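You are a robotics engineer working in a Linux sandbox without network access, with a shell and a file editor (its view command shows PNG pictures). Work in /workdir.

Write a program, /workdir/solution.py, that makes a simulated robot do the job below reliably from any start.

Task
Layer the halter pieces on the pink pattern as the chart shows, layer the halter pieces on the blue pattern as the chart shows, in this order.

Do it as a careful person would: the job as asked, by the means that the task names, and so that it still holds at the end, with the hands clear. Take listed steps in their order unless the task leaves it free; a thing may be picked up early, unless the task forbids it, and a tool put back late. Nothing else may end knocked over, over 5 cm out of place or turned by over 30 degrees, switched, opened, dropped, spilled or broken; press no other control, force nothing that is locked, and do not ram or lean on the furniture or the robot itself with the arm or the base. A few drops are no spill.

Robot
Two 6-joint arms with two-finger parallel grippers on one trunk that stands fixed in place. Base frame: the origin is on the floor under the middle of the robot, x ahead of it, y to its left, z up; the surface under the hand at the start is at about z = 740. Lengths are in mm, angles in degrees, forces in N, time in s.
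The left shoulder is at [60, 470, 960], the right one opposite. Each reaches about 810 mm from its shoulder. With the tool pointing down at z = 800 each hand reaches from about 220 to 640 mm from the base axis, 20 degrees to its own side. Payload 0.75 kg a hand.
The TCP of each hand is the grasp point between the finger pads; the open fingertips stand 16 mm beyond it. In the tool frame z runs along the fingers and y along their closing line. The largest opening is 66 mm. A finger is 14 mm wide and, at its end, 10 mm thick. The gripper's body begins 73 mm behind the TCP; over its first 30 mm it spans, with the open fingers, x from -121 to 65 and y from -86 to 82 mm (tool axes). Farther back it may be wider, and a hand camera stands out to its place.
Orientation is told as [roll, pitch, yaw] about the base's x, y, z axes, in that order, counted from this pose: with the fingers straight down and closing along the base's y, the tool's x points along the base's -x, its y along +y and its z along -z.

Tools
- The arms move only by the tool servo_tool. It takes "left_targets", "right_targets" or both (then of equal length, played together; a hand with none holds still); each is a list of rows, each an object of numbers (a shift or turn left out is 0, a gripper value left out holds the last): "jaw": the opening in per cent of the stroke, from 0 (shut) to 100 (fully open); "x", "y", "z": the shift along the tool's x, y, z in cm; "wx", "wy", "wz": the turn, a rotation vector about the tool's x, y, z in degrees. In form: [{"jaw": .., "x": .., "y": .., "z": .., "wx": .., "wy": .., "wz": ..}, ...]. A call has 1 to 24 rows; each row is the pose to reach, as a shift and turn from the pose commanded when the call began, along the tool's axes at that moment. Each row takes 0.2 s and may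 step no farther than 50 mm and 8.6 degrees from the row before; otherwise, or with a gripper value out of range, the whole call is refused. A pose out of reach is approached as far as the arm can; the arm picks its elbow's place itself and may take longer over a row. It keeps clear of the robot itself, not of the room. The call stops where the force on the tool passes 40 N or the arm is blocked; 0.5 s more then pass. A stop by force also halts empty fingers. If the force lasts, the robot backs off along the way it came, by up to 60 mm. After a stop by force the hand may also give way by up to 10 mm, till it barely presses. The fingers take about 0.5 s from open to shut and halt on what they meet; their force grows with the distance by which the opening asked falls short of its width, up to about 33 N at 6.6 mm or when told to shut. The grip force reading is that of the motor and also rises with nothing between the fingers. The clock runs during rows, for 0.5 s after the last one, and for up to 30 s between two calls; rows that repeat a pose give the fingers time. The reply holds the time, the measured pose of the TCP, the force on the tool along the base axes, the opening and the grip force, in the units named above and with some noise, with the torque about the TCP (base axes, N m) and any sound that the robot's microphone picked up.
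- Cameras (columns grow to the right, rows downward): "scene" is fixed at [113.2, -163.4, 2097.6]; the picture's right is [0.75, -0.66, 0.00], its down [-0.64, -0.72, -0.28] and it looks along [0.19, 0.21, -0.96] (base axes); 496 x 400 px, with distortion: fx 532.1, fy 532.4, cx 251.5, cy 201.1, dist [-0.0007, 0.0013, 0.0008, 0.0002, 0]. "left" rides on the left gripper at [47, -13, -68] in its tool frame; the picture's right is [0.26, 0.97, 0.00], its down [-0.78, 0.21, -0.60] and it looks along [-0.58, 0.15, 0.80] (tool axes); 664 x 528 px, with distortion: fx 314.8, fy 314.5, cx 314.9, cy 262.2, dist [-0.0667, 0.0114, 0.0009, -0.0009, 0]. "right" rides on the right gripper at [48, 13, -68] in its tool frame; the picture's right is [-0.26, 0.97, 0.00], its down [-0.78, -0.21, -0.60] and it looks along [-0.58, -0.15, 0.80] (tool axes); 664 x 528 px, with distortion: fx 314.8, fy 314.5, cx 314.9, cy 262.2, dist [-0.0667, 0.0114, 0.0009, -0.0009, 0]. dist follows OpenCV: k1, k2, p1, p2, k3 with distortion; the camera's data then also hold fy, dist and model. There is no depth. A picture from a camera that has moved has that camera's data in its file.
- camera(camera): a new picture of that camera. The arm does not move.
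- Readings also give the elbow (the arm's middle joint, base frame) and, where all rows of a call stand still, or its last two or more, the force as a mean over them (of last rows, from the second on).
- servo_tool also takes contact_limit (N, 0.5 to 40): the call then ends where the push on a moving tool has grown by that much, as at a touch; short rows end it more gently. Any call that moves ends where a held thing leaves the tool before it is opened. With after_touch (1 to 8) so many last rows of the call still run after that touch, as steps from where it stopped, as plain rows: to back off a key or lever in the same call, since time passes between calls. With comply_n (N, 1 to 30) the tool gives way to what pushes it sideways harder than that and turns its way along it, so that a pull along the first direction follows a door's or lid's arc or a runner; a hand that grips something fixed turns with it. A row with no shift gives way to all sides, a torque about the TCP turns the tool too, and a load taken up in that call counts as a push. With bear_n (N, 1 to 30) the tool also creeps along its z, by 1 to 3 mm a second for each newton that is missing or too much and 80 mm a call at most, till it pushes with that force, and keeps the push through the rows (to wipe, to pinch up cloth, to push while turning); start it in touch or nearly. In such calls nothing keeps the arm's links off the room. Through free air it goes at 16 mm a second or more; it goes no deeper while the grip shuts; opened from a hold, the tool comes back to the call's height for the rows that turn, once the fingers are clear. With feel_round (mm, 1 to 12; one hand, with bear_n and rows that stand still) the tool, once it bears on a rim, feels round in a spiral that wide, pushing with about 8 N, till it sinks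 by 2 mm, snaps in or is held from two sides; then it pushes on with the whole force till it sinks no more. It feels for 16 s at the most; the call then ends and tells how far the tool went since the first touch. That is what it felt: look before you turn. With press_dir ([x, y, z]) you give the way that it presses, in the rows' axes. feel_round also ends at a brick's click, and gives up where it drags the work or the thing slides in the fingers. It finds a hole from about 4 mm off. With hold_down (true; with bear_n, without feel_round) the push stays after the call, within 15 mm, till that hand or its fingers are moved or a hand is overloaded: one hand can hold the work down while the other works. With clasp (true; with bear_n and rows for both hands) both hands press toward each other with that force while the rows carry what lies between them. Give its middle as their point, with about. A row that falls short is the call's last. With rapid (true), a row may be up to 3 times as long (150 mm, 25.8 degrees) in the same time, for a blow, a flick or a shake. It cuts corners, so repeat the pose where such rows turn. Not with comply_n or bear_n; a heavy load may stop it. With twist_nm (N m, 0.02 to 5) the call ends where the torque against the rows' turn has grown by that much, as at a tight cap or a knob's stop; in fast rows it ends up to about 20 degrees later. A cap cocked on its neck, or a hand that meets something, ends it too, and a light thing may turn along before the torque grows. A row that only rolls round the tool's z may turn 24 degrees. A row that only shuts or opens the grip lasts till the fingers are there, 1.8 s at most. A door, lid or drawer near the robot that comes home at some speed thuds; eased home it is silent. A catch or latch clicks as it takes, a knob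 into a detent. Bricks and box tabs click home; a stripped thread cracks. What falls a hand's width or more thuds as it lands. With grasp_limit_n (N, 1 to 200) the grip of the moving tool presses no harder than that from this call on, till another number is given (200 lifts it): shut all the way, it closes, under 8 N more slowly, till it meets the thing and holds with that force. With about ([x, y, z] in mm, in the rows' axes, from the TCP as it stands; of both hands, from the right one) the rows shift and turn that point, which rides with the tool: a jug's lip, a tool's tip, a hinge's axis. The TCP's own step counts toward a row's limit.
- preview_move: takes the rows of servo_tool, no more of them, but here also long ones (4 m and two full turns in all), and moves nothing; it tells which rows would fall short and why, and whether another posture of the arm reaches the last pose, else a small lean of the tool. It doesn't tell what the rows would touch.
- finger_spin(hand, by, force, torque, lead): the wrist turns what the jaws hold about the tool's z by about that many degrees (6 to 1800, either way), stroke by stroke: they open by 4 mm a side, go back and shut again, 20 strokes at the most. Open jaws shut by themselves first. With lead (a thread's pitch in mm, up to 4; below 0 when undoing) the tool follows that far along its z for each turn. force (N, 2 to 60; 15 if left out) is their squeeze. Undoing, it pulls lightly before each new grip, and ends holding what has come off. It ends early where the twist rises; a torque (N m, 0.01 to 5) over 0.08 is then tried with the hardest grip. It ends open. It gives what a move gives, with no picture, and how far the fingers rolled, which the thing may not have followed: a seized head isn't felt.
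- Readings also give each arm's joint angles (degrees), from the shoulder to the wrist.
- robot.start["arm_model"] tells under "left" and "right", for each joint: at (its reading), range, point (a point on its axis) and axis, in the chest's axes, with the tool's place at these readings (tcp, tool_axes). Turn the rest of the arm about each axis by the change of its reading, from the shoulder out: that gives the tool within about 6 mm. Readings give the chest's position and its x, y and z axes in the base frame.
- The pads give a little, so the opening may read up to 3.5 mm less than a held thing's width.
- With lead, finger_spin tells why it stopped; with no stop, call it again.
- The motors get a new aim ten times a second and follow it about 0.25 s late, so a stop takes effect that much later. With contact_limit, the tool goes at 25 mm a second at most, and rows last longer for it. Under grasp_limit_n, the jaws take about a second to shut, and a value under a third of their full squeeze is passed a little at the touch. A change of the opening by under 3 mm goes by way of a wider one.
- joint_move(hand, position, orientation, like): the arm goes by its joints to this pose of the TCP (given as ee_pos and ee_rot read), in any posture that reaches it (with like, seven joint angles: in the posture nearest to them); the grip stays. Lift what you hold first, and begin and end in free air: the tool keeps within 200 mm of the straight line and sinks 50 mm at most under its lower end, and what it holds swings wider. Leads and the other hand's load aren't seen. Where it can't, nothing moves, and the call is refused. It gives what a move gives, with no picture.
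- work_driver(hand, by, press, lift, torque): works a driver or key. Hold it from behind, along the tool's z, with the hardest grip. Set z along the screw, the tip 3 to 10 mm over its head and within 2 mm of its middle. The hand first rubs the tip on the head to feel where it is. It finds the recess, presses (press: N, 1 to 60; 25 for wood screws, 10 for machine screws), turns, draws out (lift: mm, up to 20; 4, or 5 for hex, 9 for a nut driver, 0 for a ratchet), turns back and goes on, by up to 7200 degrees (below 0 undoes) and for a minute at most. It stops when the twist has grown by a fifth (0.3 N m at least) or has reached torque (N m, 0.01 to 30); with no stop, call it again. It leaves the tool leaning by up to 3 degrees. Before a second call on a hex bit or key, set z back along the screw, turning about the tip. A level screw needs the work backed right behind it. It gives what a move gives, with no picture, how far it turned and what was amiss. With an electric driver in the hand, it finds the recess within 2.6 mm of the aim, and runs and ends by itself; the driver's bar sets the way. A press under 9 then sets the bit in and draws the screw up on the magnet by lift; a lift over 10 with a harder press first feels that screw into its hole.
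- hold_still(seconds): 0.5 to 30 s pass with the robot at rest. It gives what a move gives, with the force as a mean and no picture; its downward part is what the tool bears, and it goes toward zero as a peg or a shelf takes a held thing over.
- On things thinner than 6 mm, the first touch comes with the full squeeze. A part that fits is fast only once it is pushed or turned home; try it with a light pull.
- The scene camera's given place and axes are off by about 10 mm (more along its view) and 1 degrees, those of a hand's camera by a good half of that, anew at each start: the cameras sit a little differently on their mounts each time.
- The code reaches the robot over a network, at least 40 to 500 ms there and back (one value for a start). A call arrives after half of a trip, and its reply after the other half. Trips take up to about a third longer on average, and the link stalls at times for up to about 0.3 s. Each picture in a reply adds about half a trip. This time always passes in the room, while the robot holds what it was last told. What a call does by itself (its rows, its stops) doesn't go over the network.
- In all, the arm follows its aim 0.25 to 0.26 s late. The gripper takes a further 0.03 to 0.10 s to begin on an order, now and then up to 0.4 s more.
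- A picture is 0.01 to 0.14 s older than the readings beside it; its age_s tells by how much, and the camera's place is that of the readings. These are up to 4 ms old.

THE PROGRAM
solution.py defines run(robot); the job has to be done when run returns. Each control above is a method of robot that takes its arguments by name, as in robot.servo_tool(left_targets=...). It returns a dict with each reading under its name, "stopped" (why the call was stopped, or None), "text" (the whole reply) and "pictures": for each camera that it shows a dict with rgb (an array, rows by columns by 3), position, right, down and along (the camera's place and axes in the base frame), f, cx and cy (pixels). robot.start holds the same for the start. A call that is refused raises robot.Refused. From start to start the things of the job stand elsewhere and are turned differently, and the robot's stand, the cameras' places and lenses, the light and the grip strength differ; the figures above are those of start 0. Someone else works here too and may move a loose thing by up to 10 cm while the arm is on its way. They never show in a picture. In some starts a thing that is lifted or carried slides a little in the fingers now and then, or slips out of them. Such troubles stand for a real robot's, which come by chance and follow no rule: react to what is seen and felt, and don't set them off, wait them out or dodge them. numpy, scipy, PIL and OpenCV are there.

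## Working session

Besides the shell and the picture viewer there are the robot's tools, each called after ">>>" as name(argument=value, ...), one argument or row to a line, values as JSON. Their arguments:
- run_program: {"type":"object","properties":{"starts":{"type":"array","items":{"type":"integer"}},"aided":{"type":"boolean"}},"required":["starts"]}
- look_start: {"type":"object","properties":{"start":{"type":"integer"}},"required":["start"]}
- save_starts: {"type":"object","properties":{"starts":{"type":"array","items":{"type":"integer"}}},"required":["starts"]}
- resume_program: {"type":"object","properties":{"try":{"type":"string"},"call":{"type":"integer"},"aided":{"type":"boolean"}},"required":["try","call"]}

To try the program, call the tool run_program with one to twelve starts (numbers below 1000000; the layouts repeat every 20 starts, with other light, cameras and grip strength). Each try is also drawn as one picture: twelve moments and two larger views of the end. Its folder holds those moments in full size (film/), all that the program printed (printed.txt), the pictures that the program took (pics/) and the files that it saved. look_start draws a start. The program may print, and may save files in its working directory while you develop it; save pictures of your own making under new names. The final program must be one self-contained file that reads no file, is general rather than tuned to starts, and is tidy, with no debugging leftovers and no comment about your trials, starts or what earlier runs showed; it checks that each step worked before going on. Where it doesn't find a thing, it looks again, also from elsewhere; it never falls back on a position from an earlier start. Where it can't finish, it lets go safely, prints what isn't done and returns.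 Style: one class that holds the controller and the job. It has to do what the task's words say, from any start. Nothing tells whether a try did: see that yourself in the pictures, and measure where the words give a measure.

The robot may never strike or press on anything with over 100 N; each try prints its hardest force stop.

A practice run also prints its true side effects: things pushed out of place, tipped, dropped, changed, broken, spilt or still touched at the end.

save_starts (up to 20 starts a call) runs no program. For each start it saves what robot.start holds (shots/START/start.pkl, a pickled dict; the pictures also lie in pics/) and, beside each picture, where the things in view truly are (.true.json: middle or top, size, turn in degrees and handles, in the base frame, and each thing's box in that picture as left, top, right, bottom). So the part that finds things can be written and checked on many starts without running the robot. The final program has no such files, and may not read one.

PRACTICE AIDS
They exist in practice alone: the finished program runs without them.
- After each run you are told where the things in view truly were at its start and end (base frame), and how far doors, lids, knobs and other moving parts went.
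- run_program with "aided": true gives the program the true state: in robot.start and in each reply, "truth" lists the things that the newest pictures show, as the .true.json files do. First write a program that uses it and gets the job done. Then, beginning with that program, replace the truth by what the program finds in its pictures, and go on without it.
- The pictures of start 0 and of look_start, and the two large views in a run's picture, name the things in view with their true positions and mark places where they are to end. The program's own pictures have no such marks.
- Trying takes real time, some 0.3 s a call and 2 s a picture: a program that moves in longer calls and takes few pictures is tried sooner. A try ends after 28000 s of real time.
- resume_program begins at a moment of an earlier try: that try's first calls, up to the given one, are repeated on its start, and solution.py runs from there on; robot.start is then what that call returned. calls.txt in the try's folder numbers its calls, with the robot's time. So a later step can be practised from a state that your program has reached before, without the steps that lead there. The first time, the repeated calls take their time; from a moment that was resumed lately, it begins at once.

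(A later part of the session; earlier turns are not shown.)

```bash
cd /workdir && cat dev/p3.py
```

```text
    # ---------------------------------------------------------------- taking hold

    def can_reach(self, arm, place, axes):
        q, miss = self.solve(arm, place, axes, arm.aim)
        if miss > 1:
            return False
        row = self.row(arm.command, *self.chain(arm, q)[:2], arm.jaw)
        return "fall short" not in self.robot.preview_move(**{arm.name + "_targets": [row]})["text"]

    @staticmethod
    def stances(arm, point, yaw):
        """Skews from a yaw and pitches in which the hand reaches a point of the mat, the best first."""
        yaws, pitches = yaw + STANCES[:, 0], STANCES[:, 1]
        back = np.column_stack([np.sin(pitches) * np.cos(yaws), np.sin(pitches) * np.sin(yaws), np.cos(pitches)])
        return STANCES[np.linalg.norm(np.r_[point, MAT_Z] + WRIST * back - arm.points[1], axis=1) < REACH - 5]

    def land(self, arm, point, axes, floor=MAT_Z):
        """Lowers the fingertips till they bear lightly on the mat."""
        self.move(arm, raised(point, floor + 14), axes, step=20)
        self.settle(arm, 1.5, 1)
        for height in (8, 3.5):
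            self.move(arm, raised(point, floor + height), axes, step=4)
        force = arm.name + "_wrist_force"
        free, give = self.state[force][2], np.clip((self.outward(arm, point)[0] / 330) ** 2, 0.6, 2.5)
        for _ in range(14):
            place, turn = self.tip_pose(arm)
            step = max(0.7 * (place[2] - floor - 0.5), give)
            arm.aim = arm.aim + self.solve(arm, place - step * UP, turn, arm.q)[0] - arm.q
            stopped = self.send(arm, [(*self.led(arm), arm.jaw)])
            height = self.tip_pose(arm)[0][2]
            if place[2] - height > 0.5 * step and height > floor + 1.5:
                free = self.state[force][2]
            if stopped or (self.state[force][2] - free > 4 and place[2] - height < 0.3 * step):
                return

    def stack_under(self, point):
        """The stack that open fingers at a point would come down on, if any."""
        for stack in self.stacks.values():
            border = placed(OUTLINE * SIZES[stack.colour], stack.pose).astype(np.float32)
            if cv2.pointPolygonTest(border, tuple(map(float, point)), True) > -6:
                return stack
        return None

    def pinch(self, arm, thing, station, facing=1, corner=0):
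        """Takes a piece by a corner, with a finger on the mat to either side, so that it rises between them.

        The hand faces the way the corner points, or with facing -1 the other way. Returns where it grips the piece.
        """
        soft, pose = thing.kind != "cup", joined(thing.pose, CORNERS[corner])
        apex, ahead = placed(APEX * SIZES[thing.kind], pose), turned([1, 0], pose[2])
        distance, bearing = self.outward(arm, apex)
        creep = turned([np.interp(distance, [400, 560, 660], [0.5, 2, 5]), 0], bearing)
        yaw = self.wound(arm, apex, pose[2] + (facing < 0) * np.pi)
        stances = self.stances(arm, apex - station * ahead, yaw) + [yaw, 0]
        if not len(stances):
            raise GiveUp(f"the {thing.kind} piece is out of reach")
        self.cross(arm, np.r_[max(apex[0], STAND_X + 70), apex[1], 860, stances[0]], jaw=48 if soft else STROKE, rest=0)
        for stance in stances:
            axes = tool_axes(*stance)
            edge = 6 * axes[:2, 2] @ ahead  # a leaning fingertip meets the cloth with its edge
            point = apex - (station - edge) * ahead - creep
            if self.can_reach(arm, raised(point, MAT_Z - 1), axes):
                break
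        else:
            raise GiveUp(f"the {thing.kind} piece lies too near the robot")
        self.travel(arm, np.r_[max(point[0], STAND_X + 50), point[1], 830, stance], np.r_[point, 789, stance], rest=0)

        stack = self.stack_under(point)
        if stack is None:
            self.land(arm, point, axes)
            miss = within(self.tip_pose(arm)[0][:2] - point - 0.6 * creep, np.r_[0, 0, pose[2]])
            if abs(miss[0]) > 2 or abs(miss[1]) > 3.5:
                point = point - 0.8 * turned(miss, pose[2])
                self.land(arm, point, axes)
        else:
            self.move(arm, raised(point + creep, self.top_of(stack) + 8), axes, step=10)
            self.move(arm, raised(point + creep, self.top_of(stack) + 1), axes, step=3)
            self.settle(arm)
        for count in range(5):
            self.grip(arm, 0, grasp_limit_n=200 if soft else 10)
            if count and self.state[arm.name + "_grasp_force"] > (14 if soft else 7):
                break
        place = self.tip_pose(arm)[0]
        stopped = self.move(arm, place + 14 * UP, axes, step=6)
        depth = (apex - place[:2]) @ ahead + edge
        if stopped or depth < 4 or self.state[arm.name + "_opening"] < 0.8:
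            self.move(arm, place + 4 * UP, axes, step=6)
            self.let_go(arm)
            raise GiveUp(f"the fingers got no firm hold of the {thing.kind} piece")
        arm.load, self.plan[thing.blob] = thing.kind, list(TONES).index("mat")
        return SimpleNamespace(at=within(place[:2], pose), skew=wrap(stance[0] - pose[2]), pitch=stance[1],
                               height=place[2] - (self.top_of(stack) if stack else MAT_Z))

    def let_go(self, arm, opening=30.0, forward=6.0, rise=45.0):
        """Opens, and draws the fingers up and a little the way the hand faces."""
        arm.load = None
        self.grip(arm, opening)
        away = raised(turned([forward, 0], arm.turn[0]), rise)
        self.travel(arm, np.r_[self.aimed(arm)[0] + away, arm.turn], step=12, rest=0)

    # ---------------------------------------------------------------- towing the gold

    @staticmethod
    def bent_track(start, bend, radius, run):
        """The poses of a piece that is towed round a bend and then straight on."""
        arc = radius * abs(bend)
        way = np.linspace(0, arc + run, 13)
        headings = start[2] + bend * np.minimum(way / max(arc, 1), 1)
        middle = (headings[1:] + headings[:-1]) / 2
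        steps = np.diff(way)[:, None] * np.column_stack([np.cos(middle), np.sin(middle)])
        return trailing(placed(AXLE, start) + np.vstack([[0, 0], np.cumsum(steps, axis=0)]), headings)

    @staticmethod
    def smooth_track(start, end):
        """The poses of a piece that is towed along a curve which runs out straight into a pose."""
        span = np.linalg.norm(placed(AXLE, end) - placed(AXLE, start))
        knots = np.array([placed(AXLE + [span * share, 0], pose)
                          for share, pose in ((0, start), (0.22, start), (-0.55, end), (-0.3, end), (0, end))])
        t = np.linspace(0, 1, 19)[:, None]
        for _ in range(4):
            ahead = np.diff(knots, axis=-2)
            knots = knots[..., :-1, :] + t[..., None] * ahead
        return trailing(knots[:, 0], np.unwrap(np.r_[start[2], np.arctan2(ahead[:, 0, 1], ahead[:, 0, 0])])[1:])

    def room_for(self, piece):
        """How far each cell of the plan is from anything but bare mat and from any other piece; the mat's bounds."""
        own = ndimage.binary_dilation(piece.blob, iterations=3)
        taken = np.any([thing.blob for kind in LAYERS for thing in self.things(kind)], axis=0) & ~own
        bare, free = (ndimage.distance_transform_edt(area) * PLAN_CELL for area in (self.shows("mat") | own, ~taken))
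        low, high = np.percentile(self.cells[bare > 4], [0.2, 99.8], axis=0) + [[-6], [6]]
        return SimpleNamespace(bare=bare, free=free, low=low, high=high)

    @staticmethod
    def lack(distances, points, wanted):
        """The share of the room wanted round some points that is missing."""
        cells = np.moveaxis((points - PLAN_CORNER) / PLAN_CELL, -1, 0)
        return np.mean(np.clip(1 - ndimage.map_coordinates(distances, cells, order=1) / wanted, 0, 1), axis=-1)

    def rate(self, room, corner, track, flip=False):
        """A tow by a corner with the hand that suits it best, the pose in which it leaves the piece, and its cost."""
        last = joined(track[-1], [-2 * APEX[0] - FLIP_GAIN, 0, np.pi]) if flip else track[-1]
        swept = along(BODY, np.vstack([track, last]))
        grip, hands = placed(APEX, track[0]), along(np.array([[TOW_LEAD, 0]]), track)[:, 0]
        cost = (900 * self.lack(room.free, swept[-1], 10) + 1200 * self.lack(room.free, swept, 6).max()
                + 300 * self.lack(room.bare, placed(FINGER_ROOM, track[0]), 10)
                + 20 * np.abs(swept - np.clip(swept, room.low, room.high)).sum(2).mean(1).max()
                + 8 * max(min(STAND_X + 36, hands[0, 0]) - hands[:, 0].min(), 0)
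                + 4 * max(STAND_X + 25 + 45 * abs(np.sin(track[0, 2])) - grip[0], 0))
        points = np.vstack([grip, hands, placed(APEX, last) if flip else hands[-1]])
        headings, options = np.r_[track[0, 2], track[:, 2], track[-1, 2]], []
        for arm in self.arms.values():
            x, y = (points - arm.points[1, :2]).T
            distance = np.hypot(x, y)
            strain = (flip * 0.5 * max(distance[-1] - 570, 0) + 2 * max(distance.max() - 640, 0)
                      + 2 * max(190 - distance.min(), 0))
            for facing in (1, -1):
                yaws = headings + (facing < 0) * np.pi
                twist, stances = np.abs(np.unwrap(wrap(yaws - np.arctan2(y, x)))), self.stances(arm, grip, yaws[0])
                if len(stances) and twist[0] < WRIST_TURN - 0.1 and twist.max() < WRIST_TURN + 0.2:
                    options.append((strain + 100 * np.abs(stances[0]).sum() + 3 * twist.max()
                                    + 200 * max(twist.max() - WRIST_TURN, 0) + 25 * (facing < 0 and not flip), arm.name, facing))
        strain, hand, facing = min(options, default=(np.inf, HANDS[0], 1))
        return SimpleNamespace(arm=self.arms[hand], facing=facing, corner=corner, track=track, flip=flip, home=False,
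                               result=joined(last, inverse(CORNERS[-corner if flip else corner])), cost=cost + strain)

    def way_home(self, room, pose, stack):
        """The best tow from a pose onto a stack. Only a long and nearly straight one brings a piece in line."""
        tows = []
        for corner in (1, -1):
            track = self.smooth_track(joined(pose, CORNERS[corner]), joined(stack.pose, CORNERS[corner]))
            steps = np.linalg.norm(np.diff(along(AXLE[None], track)[:, 0], axis=0), axis=1) + 1e-3
            curvature = np.abs(np.diff(track[:, 2]) / steps).max()
            tow = self.rate(room, corner, track) if curvature < 1 / 25 else SimpleNamespace(cost=np.inf)
            tow.cost += 8000 * max(curvature - 1 / 300, 0) + 0.6 * max(170 - steps.sum(), 0) + 0.05 * steps.sum()
            tow.home = True
            tows.append(tow)
        return min(tows, key=lambda tow: tow.cost)

    def next_tow(self, piece, stack):
        """Tows a piece home if it can; else turns it over or shifts it, to where it has a good way home."""
        room, flip = self.room_for(piece), piece.face == "glitter"
        best = SimpleNamespace(cost=np.inf) if flip else self.way_home(room, piece.pose, stack)
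        if best.cost < FAIR_TOW:
            return best
        tows = []
        for corner in (0, 1, -1):
            for bend, radius, run in itertools.product(np.radians(np.arange(-108, 109, 12)), (70, 140, 280), range(0, 280, 20)):
                if radius * abs(bend) + run < 300 and (bend or radius == 70):
                    tow = self.rate(room, corner, self.bent_track(joined(piece.pose, CORNERS[corner]), bend, radius, run), flip)
                    tow.cost += 25 * abs(bend) + 0.03 * run + (0 if flip else FAIR_TOW)
                    tows.append(tow)
        for tow in sorted(tows, key=lambda tow: tow.cost):
            if tow.cost > best.cost:
                break
            tow.cost += self.way_home(room, tow.result, stack).cost
            best = min(best, tow, key=lambda tow: tow.cost)
        if best.cost == np.inf:
            raise GiveUp("there is no way to tow the gold piece")
        return best

    def tow(self, piece, tow, stack):
        """Drags a piece by a lifted corner, turns it like a page if it is to be turned, and lets the corner fall."""
        arm, track = tow.arm, tow.track
        self.park(self.other(arm))
        hold = self.pinch(arm, piece, station=7.0, facing=tow.facing, corner=tow.corner)
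        yaw, pitch, _ = arm.turn
        yaw -= wrap(yaw - track[0, 2] - (tow.facing < 0) * np.pi) + track[0, 2]
        height = TOW_HEIGHT if not tow.home else self.choice("height", HOME_HEIGHT)
        lead = hold.at[0] - slack(height)
        shares = np.linspace(0, 1, len(track))
        floors = MAT_Z + tow.home * (PATTERN_Z - MAT_Z) * np.minimum(2 * shares, 1)
        last = 0.0 if not tow.home else pitch + tow.facing * self.choice("lean", 0.0)
        self.travel(arm, *[np.r_[placed([lead, hold.at[1]], pose), floor + height, yaw + pose[2], pitch + (last - pitch) * min(1.5 * share, 1)]
                           for pose, floor, share in zip(track, floors, shares)][::2], step=11, rest=2)
        end = track[-1]
        if tow.flip:
            arc = ((-30, 68, 0.25), (30, 62, 0.75), (60, 45, 1), (85, 28, 1))
            self.travel(arm, *[np.r_[placed(-APEX - [past, 0], end), MAT_Z + z, yaw + end[2], -tow.facing * FLIP_PITCH * share]
                               for past, z, share in arc], step=10)
            self.let_go(arm, opening=50, forward=-30 * tow.facing, rise=42)
        elif tow.home:
            self.settle(arm)
            self.let_go(arm, opening=16, forward=0)
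        else:
            self.travel(arm, np.r_[placed([hold.at[0] - slack(HOME_HEIGHT), 0], end), MAT_Z + HOME_HEIGHT, arm.turn], step=8)
            self.let_go(arm, opening=16, forward=0)

    def choice(self, name, value):
        return value

    # ---------------------------------------------------------------- laying

    def find_stack(self, view, stack):
        """Finds a stack again by its top, in case it has been moved."""
        self.draw_plan(view)
        found = self.things(LAYERS[stack.layers - 1] if stack.layers else stack.colour)
        top = min(found, key=lambda thing: np.linalg.norm(thing.middle - stack.pose[:2]), default=None)
        if top is not None and np.linalg.norm(top.middle - stack.pose[:2]) < 130:
            self.fit_thing(view, top, stack.pose[2], self.top_of(stack))
            if top.fit > 0.6 and (not stack.layers or np.linalg.norm(top.pose[:2] - stack.pose[:2]) > 12):
                stack.pose = top.pose

    def watch(self, arm, stack):
        """Sets the other hand's camera beside a stack. Returns a function that takes a view from there."""
        eye = self.other(arm)
        x, y = placed([-74, -152 * arm.side], stack.pose)
        forward = max(STAND_X + 60 - x, 0)
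        self.cross(eye, [x + forward, y, 941, 0, forward / 150, arm.side * np.radians(35)], jaw=STROKE, rest=2)
        first = self.look(eye)
        self.find_stack(first, stack)
        return lambda: self.view_of(eye, self.robot.camera(camera=eye.name)["pictures"][eye.name], first.place, first.axes)

    @staticmethod
    def worst_miss(pose, stack):
        return np.linalg.norm(within(placed(OUTLINE, pose), stack.pose) - OUTLINE, axis=1).max()

    def draw_in(self, arm, hold, stack):
        """Spreads a hanging piece by dragging it over the stand's top, and draws it from there toward the stack."""
        def on_axis(x, z, pitch=0.0):
            y = stack.pose[1] + (x - stack.pose[0]) * np.tan(stack.pose[2])
            return np.array([x, y, z, stack.pose[2] + hold.skew, pitch])

        self.travel(arm, on_axis(STAND_X + 90, CARRY_Z), on_axis(STAND_X + 75, STAND_Z + 94), step=20, rest=0)
        self.travel(arm, on_axis(STAND_X + 40, STAND_Z + 60), on_axis(STAND_X - 60, STAND_Z + 60), step=10)
        take_view = self.watch(arm, stack)

        # The piece's base must leave the stand before its middle lies down, so the hand stays higher for a near stack.
        pitch, home = max(hold.pitch, np.radians(-12)), placed(hold.at, stack.pose)[0]
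        high = np.interp(home, [STAND_X + 170, STAND_X + 215], [22, 0])
        self.travel(arm, on_axis(STAND_X + 5, STAND_Z + 58), on_axis(STAND_X + 45, STAND_Z + 32),
                    on_axis(STAND_X + 75, STAND_Z - 13 + high), on_axis(STAND_X + 130, STAND_Z - 37 + high, pitch),
                    on_axis(max(home - 52 - slack(self.lay_height), STAND_X + 147),
                            self.top_of(stack) + max(self.lay_height, 9 + high * 0.7), pitch), step=9, rest=2)
        return take_view

    def steer(self, arm, hold, face, stack, take_view):
        """Drags a piece home on a stack, swinging the hand out to bring its base in line. Returns its last fit."""
        floor, grip = self.top_of(stack), np.array([hold.at[0] + 3, 0])
        length, home = grip[0] - AXLE[0], AXLE[0] - 1.2
        axle = within(self.tip_pose(arm)[0][:2], stack.pose) * [1, 0] - [length, 0]
        rests = [32, 18, 8, 2, 0, 0]
        while True:
            tip = self.tip_pose(arm)[0]
            way = tip[:2] - placed(axle, stack.pose)
            angle, lift = np.arctan2(way[1], way[0]), tip[2] - floor
            guess = np.r_[tip[:2] - turned([hold.at[0] - slack(lift), 0], angle), angle]
            found = self.fit_held(take_view(), face, stack, guess, lift)
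            axle, held = within([placed(AXLE, found.pose), placed(grip, found.pose)], stack.pose)
            short = home - axle[0]
            rests = [rest for rest in rests if rest < max(short - 3, 1)]
            if not rests or found.fit < 0.2 or (len(rests) == 1 and short < 1 and abs(held[1]) < 1):
                return found
            rest = rests.pop(0)
            swing = np.clip(-axle[1] * (length / max(short - 4, 8) - 0.5), -22, 22) if rest > 2 else 0.0
            lead = np.sqrt(length ** 2 - (swing - axle[1]) ** 2)
            first, last = axle[0] + np.clip(short - rest, 0, 3), max(home - rest, axle[0])
            height = max(self.lay_height, 9) if rest > 2 else self.lay_height
            stops = [np.r_[tip[:2] + turned([x + lead + slack(lift) - slack(z), swing] - held, stack.pose[2]), floor + z, arm.turn]
                     for x, z in ((first, (lift + height) / 2), (last, height))]
            self.travel(arm, *stops, step=5, rest=2)

    def lay(self, arm, piece, stack):
        """Takes a piece of cloth to a stack, and lets go only when it lies flat and in place there."""
        hold = self.pinch(arm, piece, station=8.0)
        self.lay_height = self.choice("lay", 5.0)
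        for allowed in (3.2, 3.8, 4.5, 6.0):
            place, (yaw, pitch, _) = self.aimed(arm)[0], arm.turn
            peel = ((15, 21, 1), (40, 71, 0.7), (60, CARRY_Z - place[2], 0.3))
            self.travel(arm, *[np.r_[place + raised(turned([-back, 0], yaw - hold.skew), rise), yaw, pitch * share]
                               for back, rise, share in peel], step=14, rest=0)
            found = self.steer(arm, hold, piece.face, stack, self.draw_in(arm, hold, stack))
            if found.fit > 0.5 and found.filled > 0.85 and self.worst_miss(found.pose, stack) < allowed:
                break
        self.let_go(arm, forward=0)

    def set_cup(self, arm, cup, stack):
        """Carries the cup level, and sets it down in the middle of a stack."""
        size, hold = SIZES["cup"], self.pinch(arm, cup, station=10.0)
        self.travel(arm, np.r_[self.aimed(arm)[0][:2], 850, arm.turn], step=15, rest=0)
        take_view = self.watch(arm, stack)
        goal = np.r_[placed(0.7 * (1 - size) * CENTROID, stack.pose), stack.pose[2]]
        floor = self.top_of(stack) + hold.height
        stop = np.r_[placed(hold.at, goal), floor + 7, goal[2] + hold.skew, hold.pitch]
        self.travel(arm, stop + [0, 0, 850 - stop[2], 0, 0], stop + [0, 0, 25, 0, 0], step=25, rest=0)
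        self.travel(arm, stop, step=6, rest=2)
        self.settle(arm)
        z = self.tip_pose(arm)[0][2] - hold.height + 2
        found = self.fit_outline(take_view(), "cup", size, goal, lambda *_: z, (14, 7, 3, 2, 2), (-size * APEX, 80))
        self.travel(arm, stop - [0, 0, 3, 0, 0], step=3)
        self.let_go(arm, opening=60, forward=0)

    # ---------------------------------------------------------------- the job

    def choose(self, kind, stack):
        """The loose thing of a kind that belongs to a stack: as many as are needed, and of them the nearest to it."""
        others = [other for other in self.stacks.values() if other is not stack and kind in LAYERS[other.layers:]]
        for _ in range(2):
            found = self.loose(kind)[:1 + len(others)]
            if len(found) > len(others):
                break
            self.survey()
        if not found:
            raise GiveUp(f"no loose {kind} piece is to be seen")
        return min(found, key=lambda thing: np.linalg.norm(thing.middle - stack.pose[:2])
                   - sum(np.linalg.norm(thing.middle - other.pose[:2]) for other in others))

    def lies_on(self, arm, kind, stack):
        """Looks whether a piece lies flat and in place on top of a stack."""
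        view = self.look_at(arm, placed(CENTROID, stack.pose))
        size, z = SIZES[kind], self.top_of(stack) + CLOTH_THICKNESS
        goal = np.r_[placed(0.7 * (1 - size) * CENTROID, stack.pose), stack.pose[2]]
        found = self.fit_outline(view, FACES[kind][-1], size, goal, lambda *_: z)
        miss = np.linalg.norm(placed(OUTLINE * size, found.pose) - placed(OUTLINE * size, goal), axis=1).max()
        return found.fit > 0.45 and miss < (12 if kind == "cup" else 8)

    def add_layer(self, stack):
        kind = LAYERS[stack.layers]
        near, heading, trouble = self.choose(kind, stack).middle, stack.pose[2], None
        for _ in range(6):
            home = placed(APEX, stack.pose)
            try:
                piece = self.locate(kind, near, heading)
                near, heading = piece.middle, piece.pose[2]
                if kind == "gold":
                    tow = self.next_tow(piece, stack)
                    self.tow(piece, tow, stack)
                    arm, near, heading = tow.arm, placed(CENTROID, tow.result), tow.result[2]
                    if not tow.home:
                        continue
                else:
                    arm = self.nearest_arm(placed(APEX * SIZES[kind], piece.pose), home)
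                    self.park(self.other(arm))
                    (self.set_cup if kind == "cup" else self.lay)(arm, piece, stack)
                if self.lies_on(arm, kind, stack):
                    stack.layers += 1
                    return
                trouble = "it did not come to lie flat and in place"
            except GiveUp as reason:
                trouble = reason
                self.free_hands()
                self.survey()
            near = self.choose(kind, stack).middle
        raise GiveUp(trouble or "it would not turn over")

    def free_hands(self):
        """Sets down what a hand still holds, over the mat, and takes both hands out of the way."""
        for arm in sorted(self.arms.values(), key=lambda arm: not arm.load):
            self.start_afresh(arm)
            if arm.load and self.state[arm.name + "_opening"] > 0.6:
                x, y = np.maximum(self.aimed(arm)[0][:2], [STAND_X + 130, -np.inf])
                self.cross(arm, np.r_[x, y, 900, arm.turn], rest=0)
                self.travel(arm, np.r_[x + 40, y, 830], np.r_[x + 110, y, 790], step=15)
            if arm.load or arm.jaw < 20:
                self.let_go(arm)
            self.park(arm)

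    def run(self):
        try:
            self.survey(first=True)
            for colour in PATTERNS:
                pattern = self.locate(colour, self.choose_pattern(colour).middle)
                self.stacks[colour] = SimpleNamespace(colour=colour, pose=pattern.pose, layers=0)
            for stack in self.stacks.values():
                while stack.layers < len(LAYERS):
                    self.add_layer(stack)
        except (GiveUp, self.robot.Refused) as reason:
            print(f"Stopped: {reason}.")
        try:
            self.free_hands()
        except (GiveUp, self.robot.Refused) as reason:
            print(f"The hands may not be clear: {reason}.")
        for colour in PATTERNS:
            missing = LAYERS[self.stacks[colour].layers if colour in self.stacks else 0:]
            print(f"Not done on the {colour} pattern: {', '.join(missing)}." if missing else f"The {colour} pattern is layered.")

    def choose_pattern(self, colour):
        if not self.loose(colour):
            self.survey()
        if not self.loose(colour):
            raise GiveUp(f"the {colour} pattern is not to be seen")
        return self.loose(colour)[0]


def run(robot):
    HalterJob(robot).run()
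```

```bash
cd /workdir && cat dev/dbg.py && cat dev/e25.py && cat dev/e23.py && cat tmp/t.py && ls runs | tail -30
```

```text
# ======== development layer
import pickle, time, traceback
np.set_printoptions(precision=1, suppress=True, linewidth=170)
_log = open('log.txt', 'w')
def log(*a): _log.write(' '.join(str(x) for x in a) + '\n'); _log.flush()
PAL = np.array([[60,120,60],[0,215,255],[0,128,128],[255,255,255],[150,190,240],[40,40,40],[200,100,255],[255,150,60],[128,0,128]], np.uint8)
class Spy:
    def __init__(s, robot): s.r = robot; s.start = robot.start; s.truth = robot.start.get('truth'); s.Refused = robot.Refused
    def camera(s, **k):
        r = s.r.camera(**k); s.truth = r.get('truth'); return r
    def __getattr__(s, n): return getattr(s.r, n)
deg = lambda a: round(float(np.degrees(a)), 1)
LIMIT = 800
class Dbg(HalterJob):
    n = 0; cur = None; lands = 0
    def t(s): return int(s.state['time_s'])
    def keep(s, view, tag, **more):
        s.n += 1; cv2.imwrite(f'x_{s.n:03d}_{tag}_{view.arm.name}.png', view.picture['rgb'][:, :, ::-1])
        pic = {k: v for k, v in view.picture.items() if k != 'rgb'}
        pickle.dump(dict(pic=pic, place=view.place, axes=view.axes, hand=view.arm.name, shift=view.arm.expected[21:], truth=s.robot.truth, stacks={k: vars(v).copy() for k, v in s.stacks.items()}, **more), open(f'x_{s.n:03d}_{tag}_{view.arm.name}.pkl', 'wb'))
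    def plan_pic(s, tag): s.n += 1; cv2.imwrite(f'p_{s.n:03d}_{tag}.png', PAL[s.plan][::-1, ::-1]); np.save(f'p_{s.n:03d}_{tag}.npy', s.plan.astype(np.int8))
    def true(s, name, near):
        ts = [x for x in s.robot.truth or [] if name in x['name']]
        return min(ts, key=lambda x: np.linalg.norm(np.array(x['centre'][:2]) - near)) if ts else None
    def send(s, arm, poses, **o):
        r = super().send(arm, poses, **o)
        if 'out of reach' in s.state['text']: log('  SHORT', s.state['text'].split('out of reach')[1].split('\n')[0][35:200])
        if r: log('  STOP', arm.name, s.t(), r[:130], s.tip_pose(arm)[0])
        return r
    def grip(s, arm, opening, **o):
        super().grip(arm, opening, **o); s.gs = getattr(s, 'gs', 0) + bool(s.state['stopped'])
        if s.state['stopped'] and 'passed its limit at 40' not in s.state['stopped']: log('  GRIPSTOP', s.state['stopped'][:120])
    def survey(s, first=False):
        super().survey(first); s.plan_pic('survey')
        log('survey', s.t(), [len(a.sightings) for a in s.arms.values()], [a.expected[15:17] for a in s.arms.values()], ' '.join(f"{k[:4]}{len(s.loose(k))}" for k in SIZES))
    def look_at(s, *a, **k): s.cur = super().look_at(*a, **k); return s.cur
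    def locate(s, kind, near, heading=0.0, arm=None):
        n0 = s.t()
        if n0 > LIMIT: raise TimeoutError
        try: t = super().locate(kind, near, heading, arm)
        finally: s.keep(s.cur, 'see' + kind)
        log(f' see {t.face} {s.cur.arm.name[0]} {t.pose[:2]} {deg(t.pose[2])} fit {t.fit:.2f} {t.filled:.2f} t{n0}'); return t
    def pinch(s, arm, thing, station, facing=1, corner=0):
        s.gs = 0; s.lands = 0; h = super().pinch(arm, thing, station, facing, corner)
        log(f"  pinch {arm.name[0]} {h.at - APEX*SIZES[thing.kind]} h {h.height:.1f} pitch {deg(h.pitch)} skew {deg(wrap(h.skew, np.pi))} o {s.state[arm.name + '_opening']} lands {s.lands} stops {s.gs}"); return h
    def land(s, *a): s.lands += 1; super().land(*a)
    def next_tow(s, piece, stack):
        t = super().next_tow(piece, stack); s.plan_pic('lane'); tr = t.track
        log('  tow', 'home' if t.home else 'flip' if t.flip else 'shift', t.arm.name[0], 'corner', t.corner, 'facing', t.facing, 'bend', deg(tr[-1][2] - tr[0][2]), 'cost', round(t.cost), 'to', t.result[:2], deg(wrap(t.result[2]))); return t
    def tow(s, piece, tow, stack):
        s.towed = tow; super().tow(piece, tow, stack)
    def let_go(s, arm, *a, **k):
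        if arm.load == 'gold': s.keep(s.look(arm), 'release', tip=s.tip_pose(arm)); log('  release miss', s.tip_pose(arm)[0] - s.aimed(arm)[0], 'o', s.state[arm.name + '_opening'])
        super().let_go(arm, *a, **k)
    def draw_in(s, *a):
        s.trail = []; return super().draw_in(*a)
    def fit_held(s, view, face, stack, guess, lift):
        f = super().fit_held(view, face, stack, guess, lift); s.keep(view, 'held' + face, guess=guess, lift=lift, face=face, colour=stack.colour)
        a, g = within([placed(AXLE, f.pose), placed([70, 0], f.pose)], stack.pose); s.trail.append(f"{a[0] + 45:.0f}/{a[1]:+.1f}/{g[1]:+.0f} f{f.fit*100:.0f},{f.filled*100:.0f}"); return f
    def steer(s, arm, hold, face, stack, take_view):
        try: f = super().steer(arm, hold, face, stack, take_view)
        finally: log('  steer', ' | '.join(s.trail))
        log(f"  held {within(f.pose[:2], stack.pose)} {deg(f.pose[2] - stack.pose[2])} worst {s.worst_miss(f.pose, stack):.1f}"); return f
    def find_stack(s, view, stack):
        p = stack.pose.copy(); super().find_stack(view, stack); s.keep(view, 'back')
        if (p != stack.pose).any(): log('  stack moved', stack.pose[:2] - p[:2], deg(stack.pose[2] - p[2]))
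    def fit_outline(s, view, face, size, *a, **k):
        s.last = super().fit_outline(view, face, size, *a, **k)
        if face == 'cup' and len(a) > 3: s.keep(view, 'heldcup', z=a[1](0, 0), goal=a[0]); log(f"  cupheld {within(s.last.pose[:2], a[0])} {deg(s.last.pose[2] - a[0][2])} f {s.last.fit:.2f} {s.last.filled:.2f}")
        return s.last
    def lies_on(s, arm, kind, stack):
        ok = super().lies_on(arm, kind, stack); f = s.last; s.keep(s.cur, 'done' + kind); t = s.true(kind, stack.pose[:2]); p = s.true(stack.colour, stack.pose[:2])
        tr = f"true {np.array(t['centre'][:2]) - p['centre'][:2] + [17, 0]} top {t['top_z']}" if t and p else ''
        if kind == 'gold':
            c = CORNERS[s.towed.corner]; got = joined(f.pose, c); tr += f" axle {within(placed(AXLE, got), s.towed.track[-1]) - AXLE} corner {within(placed(APEX, got), s.towed.track[-1]) - APEX}"
        log(f"RESULT {stack.colour} {kind} {ok} {within(f.pose[:2], stack.pose)} {deg(f.pose[2] - stack.pose[2])} f {f.fit:.2f} {f.filled:.2f} {tr} t{s.t()}"); return ok
    def free_hands(s):
        e = traceback.format_exc()
        if 'GiveUp' in e or 'Dropped' in e: log('TROUBLE', e.strip().split('\n')[-1][-170:])
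        super().free_hands()
def run(robot):
    try: Dbg(Spy(robot)).run()
    except Exception: log(traceback.format_exc()[-900:])


class Ex(Dbg):
    def discard(s, kind, near, to):
        piece = s.locate(kind, near); arm = s.nearest_arm(placed(APEX, piece.pose), to); s.park(s.other(arm))
        s.pinch(arm, piece, 8.0); p = s.aimed(arm)[0]
        s.travel(arm, np.r_[p[0] - 60, p[1], 920], np.r_[to[0] - 60, to[1], 920], np.r_[to[0] + 40, to[1], 790], step=35, rest=0); s.let_go(arm)
    def pick_tow(s, piece, corners, bends, radius, runs, least=0):
        room, tows = s.room_for(piece), []
        for corner in corners:
            for bend, run in itertools.product(np.radians(bends), runs):
                if radius * abs(bend) + run < least: continue
                tow = s.rate(room, corner, s.bent_track(joined(piece.pose, CORNERS[corner]), bend, radius, run))
                tow.cost += 500 * s.lack(room.bare, placed(BODY, tow.result), 5) + 0.8 * np.linalg.norm(placed(CENTROID, tow.result) - s.centre) + 200 * (tow.facing < 0 and corner != 0)
                tows.append(tow)
        return min(tows, key=lambda t: t.cost)
    def trial(s, piece, tow, v):
        arm, track, f = tow.arm, tow.track, tow.facing
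        s.park(s.other(arm)); hold = s.pinch(arm, piece, station=7.0, facing=f, corner=tow.corner)
        yaw, pitch, _ = arm.turn; yaw -= wrap(yaw - track[0, 2] - (f < 0) * np.pi) + track[0, 2]; g = hold.at[0]
        def at(pose, back, z, lean=0): return np.r_[placed([g - back, hold.at[1]], pose), MAT_Z + z, yaw + pose[2], pitch * (lean < 5) - f * np.radians(lean)]
        first, h, lean, last = dict(A=(0, 36, 0, 0), F=(90, 36, 0, 85), G=(90, 42, 30, 85), H=(135, 42, 30, 0), P=(70, 42, 30, 0), I=(130, 42, 30, 0), J=(170, 42, 30, 0))[v]
        if first: s.travel(arm, *[at(track[0], *p) for p in ((25, 25), (60, 45, 10), (first, 50, 20), (50, 50, (20 + lean) / 2))], step=11, rest=0)
        s.travel(arm, *[at(pose, slack(h), h, lean) for pose in track[::2]], step=11, rest=2)
        end = track[-1]
        if last:
            s.keep(s.look(arm), 'pre' + v)
            s.travel(arm, *[at(end, *p) for p in ((45, 60, max(lean, 10)), (last, 58, max(lean, 20)), (45, 55, max(lean, 15)), (slack(h) + 3, h, max(lean, 5)))], step=10, rest=2)
        s.settle(arm); s.let_go(arm, opening=16, forward=0)
    def run(s):
        s.rng = np.random.default_rng(int(s.robot.start['pictures']['left']['rgb'].sum()))
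        s.survey(first=True); pink, blue = (s.choose_pattern(c).middle for c in PATTERNS); mid = (pink + blue) / 2; s.centre = mid + [120, 0]
        s.discard('lining', mid, blue - [0, 150]); s.discard('lining', blue + [176, 0], blue - [0, 150]); s.discard('mesh', pink + [176, 0], pink + [0, 150])
        near, heading, last, order = mid + [210, 0], np.pi, None, list('GHFGHA'); k = s.rng.integers(6)
        while True:
            piece = s.locate('gold', near, heading); t = s.true('gold', piece.middle); flat = t['top_z'] < 759 and piece.fit > 0.6
            if last:
                tow, v = last; want = joined(tow.result, CORNERS[tow.corner])
                corners, _ = s.find_corners(s.cur, piece.face, piece.pose, 750.4)
                e = turned(corners - placed(TIPS, tow.result), -want[2]).round().astype(int)[[(tow.corner + i) % 3 for i in range(3)]].tolist() if corners is not None else None
                log(f"TRIAL {v} c{tow.corner} f{tow.facing} b{deg(tow.track[-1, 2] - tow.track[0, 2]):.0f} top {t['top_z']:.0f} fit {piece.fit:.2f} {e} pic {s.n}")
            if t['top_z'] > 800 or piece.share < 0.7: log('LOST'); return
            if not flat:
                tow, v = s.pick_tow(piece, (0,), (0,), 90, (25,)), 'IJ'[s.rng.integers(2)]
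            else:
                tow = s.pick_tow(piece, (1, -1), (-40, -20, 0, 20, 40), 90, (30, 60, 90), 60); other = s.pick_tow(piece, (0,), (-90, -70, 70, 90), 15, (0, 20, 50, 80))
                if other.cost + 70 < tow.cost: tow, v = other, 'P'
                else: k += 1; v = order[k % 6]
            log('  plan', v, tow.arm.name[0], tow.corner, tow.facing, round(min(tow.cost, 9999)), deg(tow.track[-1, 2] - tow.track[0, 2]))
            try:
                s.trial(piece, tow, v); last = tow, v
                near, heading = placed(CENTROID, tow.result), tow.result[2]
            except GiveUp as e:
                s.free_hands(); last = None; near, heading = piece.middle, piece.pose[2]
LIMIT = 680
def run(robot):
    try: Ex(Spy(robot)).run()
    except TimeoutError: pass
    except Exception: log(traceback.format_exc()[-700:])


class Ex(Dbg):
    def pick(s, name, values):
        v = values[s.rng.integers(len(values))]; s.picks.append(f'{name} {v}'); return v
    def choice(s, name, value): return {'height': 36.0}.get(name, value)
    def lies_on(s, arm, kind, stack):
        s.ok = super().lies_on(arm, kind, stack); return True
    def stroke(s, point, way, floor, upright=False):
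        arm = s.nearest_arm(point); s.park(s.other(arm)); F = arm.name + '_wrist_force'
        angle = 0 if upright else s.pick('roll', [40, 48]); jaw = 40 if upright else STROKE
        s.cross(arm, np.r_[max(point[0], STAND_X + 70), point[1], 880], jaw=jaw, rest=0)
        for side in (np.sign(way[1]), -np.sign(way[1])):
            roll = -side * np.radians(angle); axes = s.leaned(arm, raised(point, floor), 0, 0, roll)
            off = axes @ [0, side * (jaw / 2 + 2.4), -1.2] * (not upright); at = raised(point, floor) - off; axes = s.leaned(arm, at, 0, 0, roll)
            if all(s.can_reach(arm, at + raised(w, -2), axes) for w in (0 * way, way)): break
        else: raise GiveUp('too near')
        s.travel(arm, np.r_[at + 50 * UP, 0, 0, roll], np.r_[at + 16 * UP, 0, 0, roll], step=20); s.settle(arm, 1, 2)
        for height in (9, 5): s.move(arm, at + height * UP, axes, step=4)
        give = np.clip((s.outward(arm, point)[0] / 330) ** 2, 0.6, 2.5); step = np.clip(give / 1.5, 0.6, 1.0); tr = []; fs = [s.state[F][2]]
        for _ in range(16):
            place = s.nudge(arm, -step * UP); fs.append(s.state[F][2]); tr.append(f"{place[2] - at[2]:.1f}/{fs[-1]:.0f}")
            if len(fs) > 3 and fs[-1] > np.median(fs[:-2]) + 3 and fs[-2] > np.median(fs[:-2]) + 1.2: break
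        log(f'   touch r {s.outward(arm, point)[0]:.0f}', *tr[-7:], (place - at)[:2])
        start = place; n = int(np.linalg.norm(way) / 3) + 1; tr = []; dz = 0
        for k in range(n):
            place = s.nudge(arm, raised(way / n, dz)); lag = (way * (k + 1) / n - (place - start)[:2]) @ unit(way); up = place[2] - start[2]
            dz = give / 2 if lag > 5 else -up if up > 0.4 and lag < 2 else 0
            tr.append(f'{up:+.1f}/{lag:.0f}')
        hand = (place - start)[:2]
        if not getattr(s, 'shown', 0): s.shown = 1; s.keep(s.view_of(arm, s.robot.camera(camera=arm.name)['pictures'][arm.name], *s.camera_pose(arm, arm.q)), 'rub')
        for dz in (1.5 * give, 1.5 * give, 3): p2 = s.nudge(arm, dz * UP)
        s.move(arm, s.aimed(arm)[0] + 40 * UP, step=12, touching=True)
        log('   stroke', *s.picks, f'side {side:.0f} want {way} hand {hand}', *tr[-3:]); s.picks = []
    def true_up(s, kind, stack, count):
        face, z, off, k0 = FACES[kind][-1], s.top_of(stack) + CLOTH_THICKNESS, np.zeros(3), None
        for i in range(count + 1):
            view = s.look_at(s.nearest_arm(stack.pose[:2]), placed(CENTROID, stack.pose)); s.keep(view, 'stack')
            r = s.fit_outline(view, stack.colour, SIZES[stack.colour], stack.pose, s.rim_height(view), (6, 4, 2.5, 2, 2)); moved = r.pose[:2] - stack.pose[:2]
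            if r.fit > 0.35: stack.pose = r.pose
            corners, fit = s.find_corners(view, face, stack.pose, z); t = s.true(kind, stack.pose[:2])
            if corners is None or t['top_z'] > 800: log('HANG'); raise TimeoutError
            log(f"PAT {(corners - placed(TIPS, joined(stack.pose, off))).round().astype(int).tolist()} top {t['top_z']:.0f} pat {moved}", f'got {corners[k0] - before}' if k0 is not None else '')
            if i == count: break
            if np.linalg.norm(corners - placed(TIPS, joined(stack.pose, off)), axis=1).max() < 2.5:
                log('CONVERGED'); off = np.zeros(3) if off.any() else np.r_[turned([6, 0], s.rng.uniform(0, 6.3)), s.rng.uniform(-0.04, 0.04)]
            goals = placed(TIPS, joined(stack.pose, off)); misses = goals - corners
            k0 = int(np.argmax(np.linalg.norm(misses, axis=1) + 0.4 * (misses * unit(goals - goals.mean(0))).sum(1))); before = corners[k0]
            way = misses[k0] / max(1, np.linalg.norm(misses[k0]) / 20); upright = i >= count - 2; s.picks.append('centre' if upright else f'c{k0}')
            try: s.stroke(corners.mean(0) if upright else corners[k0] + 26 * unit(corners.mean(0) - corners[k0]), way, z, upright)
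            except GiveUp as e: log('gave up', str(e)[:40]); s.picks = []; s.free_hands()
    def run(s):
        s.rng = np.random.default_rng(int(s.robot.start['pictures']['left']['rgb'].sum())); s.picks = []
        s.survey(first=True)
        pattern = s.locate('pink', s.choose_pattern('pink').middle); stack = s.stacks['pink'] = SimpleNamespace(colour='pink', pose=pattern.pose, layers=0)
        s.stacks['blue'] = SimpleNamespace(colour='blue', pose=pattern.pose - [0, 346, 0], layers=0)
        try: s.add_layer(stack); stack.layers = 0; s.true_up('gold', stack, 8)
        except GiveUp as e: log('gave up', e)
        s.free_hands()
LIMIT = 400
def run(robot):
    try: Ex(Spy(robot)).run()
    except TimeoutError: pass
    except Exception: log(traceback.format_exc()[-700:])
import sys, os, time; sys.path[:0]=['/workdir','/workdir/dev']
d = f'/workdir/tmp/w{sys.argv[1]}'; os.system(f'rm -rf {d}; mkdir -p {d}'); os.chdir(d)
import solution as m, fake, numpy as np
r=fake.Fake(int(sys.argv[1]),m)
m.HalterJob.find_fingertips=lambda *a:1
t0=time.time(); m.run(r); print(open('log.txt').read()); print(r.t, r.calls, r.pics, time.time()-t0)
027_start5
027_start6
027_start7
028_start0
028_start1
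028_start12
028_start15
028_start2
028_start3
028_start4
029_start1
029_start10
029_start11
029_start13
029_start3
029_start4
029_start5
029_start6
029_start8
029_start9
030_start1
030_start10
030_start11
030_start14
030_start3
030_start4
030_start5
030_start6
030_start8
030_start9
```

View /workdir/start0/pics/000_scene.png

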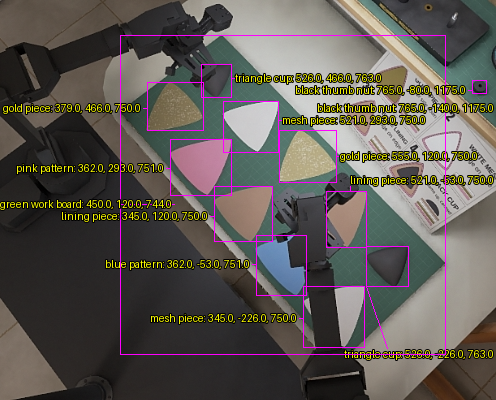

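```bash
cd /workdir && for f in runs/02[5-8]_start16/log.txt runs/02[5-8]_start19/log.txt; do echo "== $f"; head -20 $f | cut -c1-220; done; ls runs/028_start0 | head -40; cat dev/fake.py
```

```text
== runs/025_start16/log.txt
survey 73 [8, 8] [array([0., 0.]), array([0., 0.])] gold2 mesh2 lini2 cup2 pink1 blue1
 see pink l [258.5 190.6] 0.0 fit 0.91 1.00 t73
 see blue r [ 258.6 -155.4] -0.1 fit 0.88 1.00 t80
 see glitter l [258.9 363.8] -180.0 fit 0.95 1.00 t88
  tow flip l corner 0 facing -1 bend 72.0 cost 203 to [265.9 403.9] 72.0
  SHORT  row 2 (row 2: the arm would meet the robot's body; short by 10.0 mm and 0.0 degrees)
  STOP left 106 the pose is out of reach [190.4 362.1 775.2]
  SHORT  row 1 (row 1: the arm would meet the robot's body; short by 7.0 mm and 1.0 degrees)
  STOP left 108 the pose is out of reach [190.2 362.2 775.1]
  SHORT  row 1 (row 1: the arm would meet the robot's body; short by 7.0 mm and 1.0 degrees)
  STOP left 109 the pose is out of reach [189.9 362.3 774.9]
  SHORT  row 1 (row 1: the arm would meet the robot's body; short by 17.0 mm and 1.0 degrees)
  STOP left 110 the pose is out of reach [189.7 362.2 774.9]
TROUBLE <run_path>.GiveUp: the fingers got no firm hold of the gold piece
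survey 164 [15, 14] [array([0., 0.]), array([0., 0.])] gold2 mesh2 lini2 cup2 pink1 blue1
 see glitter l [258.9 363.8] -180.0 fit 0.95 1.00 t164
  tow flip l corner 0 facing -1 bend 72.0 cost 203 to [265.8 403.9] 72.0
  SHORT  row 1 (row 1: the arm would meet the robot's body; short by 5.0 mm and 1.0 degrees)
  STOP left 185 the pose is out of reach [189.8 363.  763.4]
  SHORT  row 1 (row 1: the arm would meet the robot's body; short by 13.0 mm and 2.0 degrees)
== runs/02[5-8]_start19/log.txt
calls.txt
film
film.png
log.txt
p_001_survey.npy
p_001_survey.png
p_004_lane.npy
p_004_lane.png
p_007_lane.npy
p_007_lane.png
pics
printed.txt
solution.py
x_002_seepink_left.pkl
x_002_seepink_left.png
x_003_seegold_left.pkl
x_003_seegold_left.png
x_005_release_left.pkl
x_005_release_left.png
x_006_seegold_left.pkl
x_006_seegold_left.png
x_008_release_left.pkl
x_008_release_left.png
x_009_donegold_left.pkl
x_009_donegold_left.png
x_010_stack_left.pkl
x_010_stack_left.png
x_011_rub_left.pkl
x_011_rub_left.png
x_012_stack_left.pkl
x_012_stack_left.png
x_013_stack_left.pkl
x_013_stack_left.png
x_014_stack_left.pkl
x_014_stack_left.png
x_015_stack_left.pkl
x_015_stack_left.png
"""A kinematic stand-in for the robot with flat synthetic pictures, to catch plain errors before a run."""
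import pickle, sys, copy, numpy as np, os, json, glob, cv2
from scipy.spatial.transform import Rotation
class Fake:
    class Refused(Exception): pass
    def __init__(s, n, mod):
        s.start = pickle.load(open(f'/workdir/shots/{n}/start.pkl', 'rb')); s.m = m = mod; s.j = mod.HalterJob(s); s.state = dict(s.start); s.t = 0; s.calls = 0; s.pics = 0
        s.truth = json.load(open(glob.glob(f'/workdir/shots/{n}/pics/*scene*.true.json')[0]))['things']; s.start.setdefault('stopped', None)
        s.cmd = {h: s.j.read_pose(h) for h in ('left', 'right')}; s.q = {h: s.j.arms[h].home for h in s.cmd}; s.jaw = {h: 100 for h in s.cmd}; s.held = {h: None for h in s.cmd}
        s.b = b = np.array([t for t in s.truth if 'board' in t['name']][0]['centre'][:2]); s.items = []
        for kind, face, off, ang in [('pink', 'pink', (-88, 173), 0), ('blue', 'blue', (-88, -173), 0), ('gold', 'glitter', (-88, 346), np.pi), ('gold', 'glitter', (88, 0), np.pi), ('mesh', 'mesh', (88, 173), 0), ('mesh', 'mesh', (-88, -346), 0),
                                     ('lining', 'lining', (-88, 0), 0), ('lining', 'lining', (88, -173), 0), ('cup', 'cup', (88, 346), 0), ('cup', 'cup', (88, -346), 0)]:
            s.items.append(dict(kind=kind, face=face, pose=np.r_[b + off, ang], up=False))
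        s.dirs = {}
    def tip(s, h): p, R = s.cmd[h]; return p + R @ s.m.TIP
    def step(s, h, before):
        m = s.m; it = s.held[h]; tip = s.tip(h)
        if it is None: return
        if it['kind'] == 'cup':
            yaw = np.arctan2(*(-s.cmd[h][1][1::-1, 0])); a = yaw + it['rel']; it['pose'] = np.r_[tip[:2] - m.turned(it['at'], a), a]; return
        if tip[2] > 880: it['up'] = True; return
        if it['up']:
            if tip[0] < 200: return
            if tip[2] < 800: it['up'] = False; it['pose'] = np.r_[tip[:2] - [it['at'][0] - 15, -4], 0.03]
            return
        if it['face'] == 'glitter':
            loc = m.within(tip[:2], it['pose'])
            if loc[0] < -110: it['face'] = 'plain'; it['pose'] = np.r_[m.placed([-160, 0], it['pose']), it['pose'][2] + np.pi]; s.held[h] = None; return
        L = it['at'][0] + 45 - np.interp(tip[2] - 752, [10, 25, 50, 60, 200], [0, 5, 21, 29, 29]); ax = m.placed(m.AXLE, it['pose']); d = tip[:2] - ax
        if np.linalg.norm(d) > L and m.within(tip[:2], it['pose'])[0] > -30:
            a = np.arctan2(d[1], d[0]); ax = tip[:2] - L*m.unit(d); it['pose'] = np.r_[ax - m.turned(m.AXLE, a), a]
    def servo_tool(s, left_targets=None, right_targets=None, **o):
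        m = s.m; s.calls += 1
        h = 'left' if left_targets else 'right'; rows = left_targets or right_targets; p0, R0 = s.cmd[h]; arm = s.j.arms[h]; assert len(rows) <= 24
        last = p0, R0
        for r in rows:
            json.dumps(r)
            p = p0 + R0 @ (10*np.array([r.get(k, 0) for k in 'xyz'])); R = R0 @ m.rotation(np.radians([r.get('w' + k, 0) for k in 'xyz'])); s.t += 0.2
            assert np.linalg.norm(p - last[0]) <= 50 and np.degrees(np.linalg.norm(m.rotvec(last[1].T @ R))) < 8.6; last = p, R
            s.q[h] = s.j.solve(arm, p, R, s.q[h], as_read=True)[0]; jaw = r.get('jaw', 0); assert 0 <= jaw <= 100.0001
            b = s.tip(h); s.cmd[h] = p, R; s.step(h, b)
            if jaw < 1 and s.jaw[h] >= 1:
                for it in s.items[:1:-1]:
                    if np.linalg.norm(m.placed(m.APEX*m.SIZES[it['kind']], it['pose']) - s.tip(h)[:2]) < 25:
                        s.held[h] = it; it['at'] = m.within(s.tip(h)[:2], it['pose']); it['rel'] = it['pose'][2] - np.arctan2(*(-R[1::-1, 0])); s.items = [x for x in s.items if x is not it] + [it]; break
            if jaw >= 1: s.held[h] = None
            s.jaw[h] = jaw
        s.t += 0.8; st = dict(s.state); low = max(0, 749 - (p + 16*R[:, 2])[2]); p = p + [0, 0, low]; s.real = {**getattr(s, 'real', {}), h: (p, R)}
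        st.update({h + '_ee_pos': p.tolist(), h + '_ee_rot': Rotation.from_matrix(R @ m.DOWNWARD).as_euler('xyz', degrees=True).tolist(), h + '_opening': max(1.5, jaw*0.66), h + '_grasp_force': 25. if jaw < 1 else 0., h + '_wrist_force': [0, 0, 4*low],
                   h + '_joint angles': np.degrees(np.insert(s.q[h], 2, 0)).tolist(), 'time_s': s.t, 'stopped': None, 'text': ''}); s.state = st; return st
    def texture(s):
        m = s.m; k = 2; tex = np.zeros((1000*k, 1600*k, 3), np.uint8); tex[:] = (150, 140, 130); px = lambda P: np.rint(((np.asarray(P) - [0, -800])*k)[..., ::-1]*8).astype(np.int32)
        mat = np.array([86., 114, 100]); cv2.fillPoly(tex, [px(s.b + np.array([[-185, -440], [185, -440], [185, 440], [-185, 440]]))], mat.tolist(), shift=3)
        for x in np.arange(-9, 10)*19.95: cv2.line(tex, tuple(px(s.b + [x, -438]).tolist()), tuple(px(s.b + [x, 438]).tolist()), (mat*1.3).tolist(), 2, cv2.LINE_AA, 3)
        for y in np.arange(-21, 22)*19.96: cv2.line(tex, tuple(px(s.b + [-183, y]).tolist()), tuple(px(s.b + [183, y]).tolist()), (mat*1.3).tolist(), 2, cv2.LINE_AA, 3)
        for it in s.items:
            if it['up']: continue
            rg, bg, g, _ = m.TONES[it['face']]; col = (mat + 5)*np.exp([rg + g, g, bg + g]) - 5
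            cv2.fillPoly(tex, [px(m.placed(m.OUTLINE*m.SIZES[it['kind']], it['pose']))], np.minimum(col, 255).tolist(), shift=3)
        return tex
    def camera(s, camera):
        m = s.m; s.pics += 1; pic = dict(s.start['pictures'][camera])
        arm = s.j.arms[camera]; p, R = getattr(s, 'real', {}).get(camera, s.cmd[camera]); A = R @ arm.mount_axes; at = p + R @ arm.mount
        if camera not in s.dirs: s.dirs[camera] = m.rays(pic, np.stack(np.meshgrid(np.arange(664), np.arange(528)), -1)).reshape(528, 664, 3)
        d = s.dirs[camera] @ A.T; hit = at + d*((749 - at[2])/np.minimum(d[..., 2:], -1e-3))
        rgb = cv2.remap(cv2.GaussianBlur(s.texture(), (0, 0), 1), ((hit[..., 1] + 800)*2).astype(np.float32), (hit[..., 0]*2).astype(np.float32), cv2.INTER_LINEAR, borderValue=(150, 140, 130))
        pic.update(position=at, right=A[:, 0], down=A[:, 1], along=A[:, 2], rgb=rgb)
        truth = [dict(name=it['kind'], centre=[*m.placed(m.CENTROID*(it['kind'] not in m.PATTERNS), it['pose']).round(), 750], top_z=750, yaw=0) for it in s.items]
        return dict(pictures={camera: pic}, truth=truth)
    def preview_move(s, **k): return dict(text='every row is in reach')
    def joint_move(s, hand, position, orientation, like=None):
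        s.cmd[hand] = np.array(position), Rotation.from_euler('xyz', orientation, degrees=True).as_matrix() @ s.m.DOWNWARD
        return s.servo_tool(**{hand + '_targets': [{'jaw': s.jaw[hand]}]})head: cannot open 'runs/02[5-8]_start19/log.txt' for reading: No such file or directory
```

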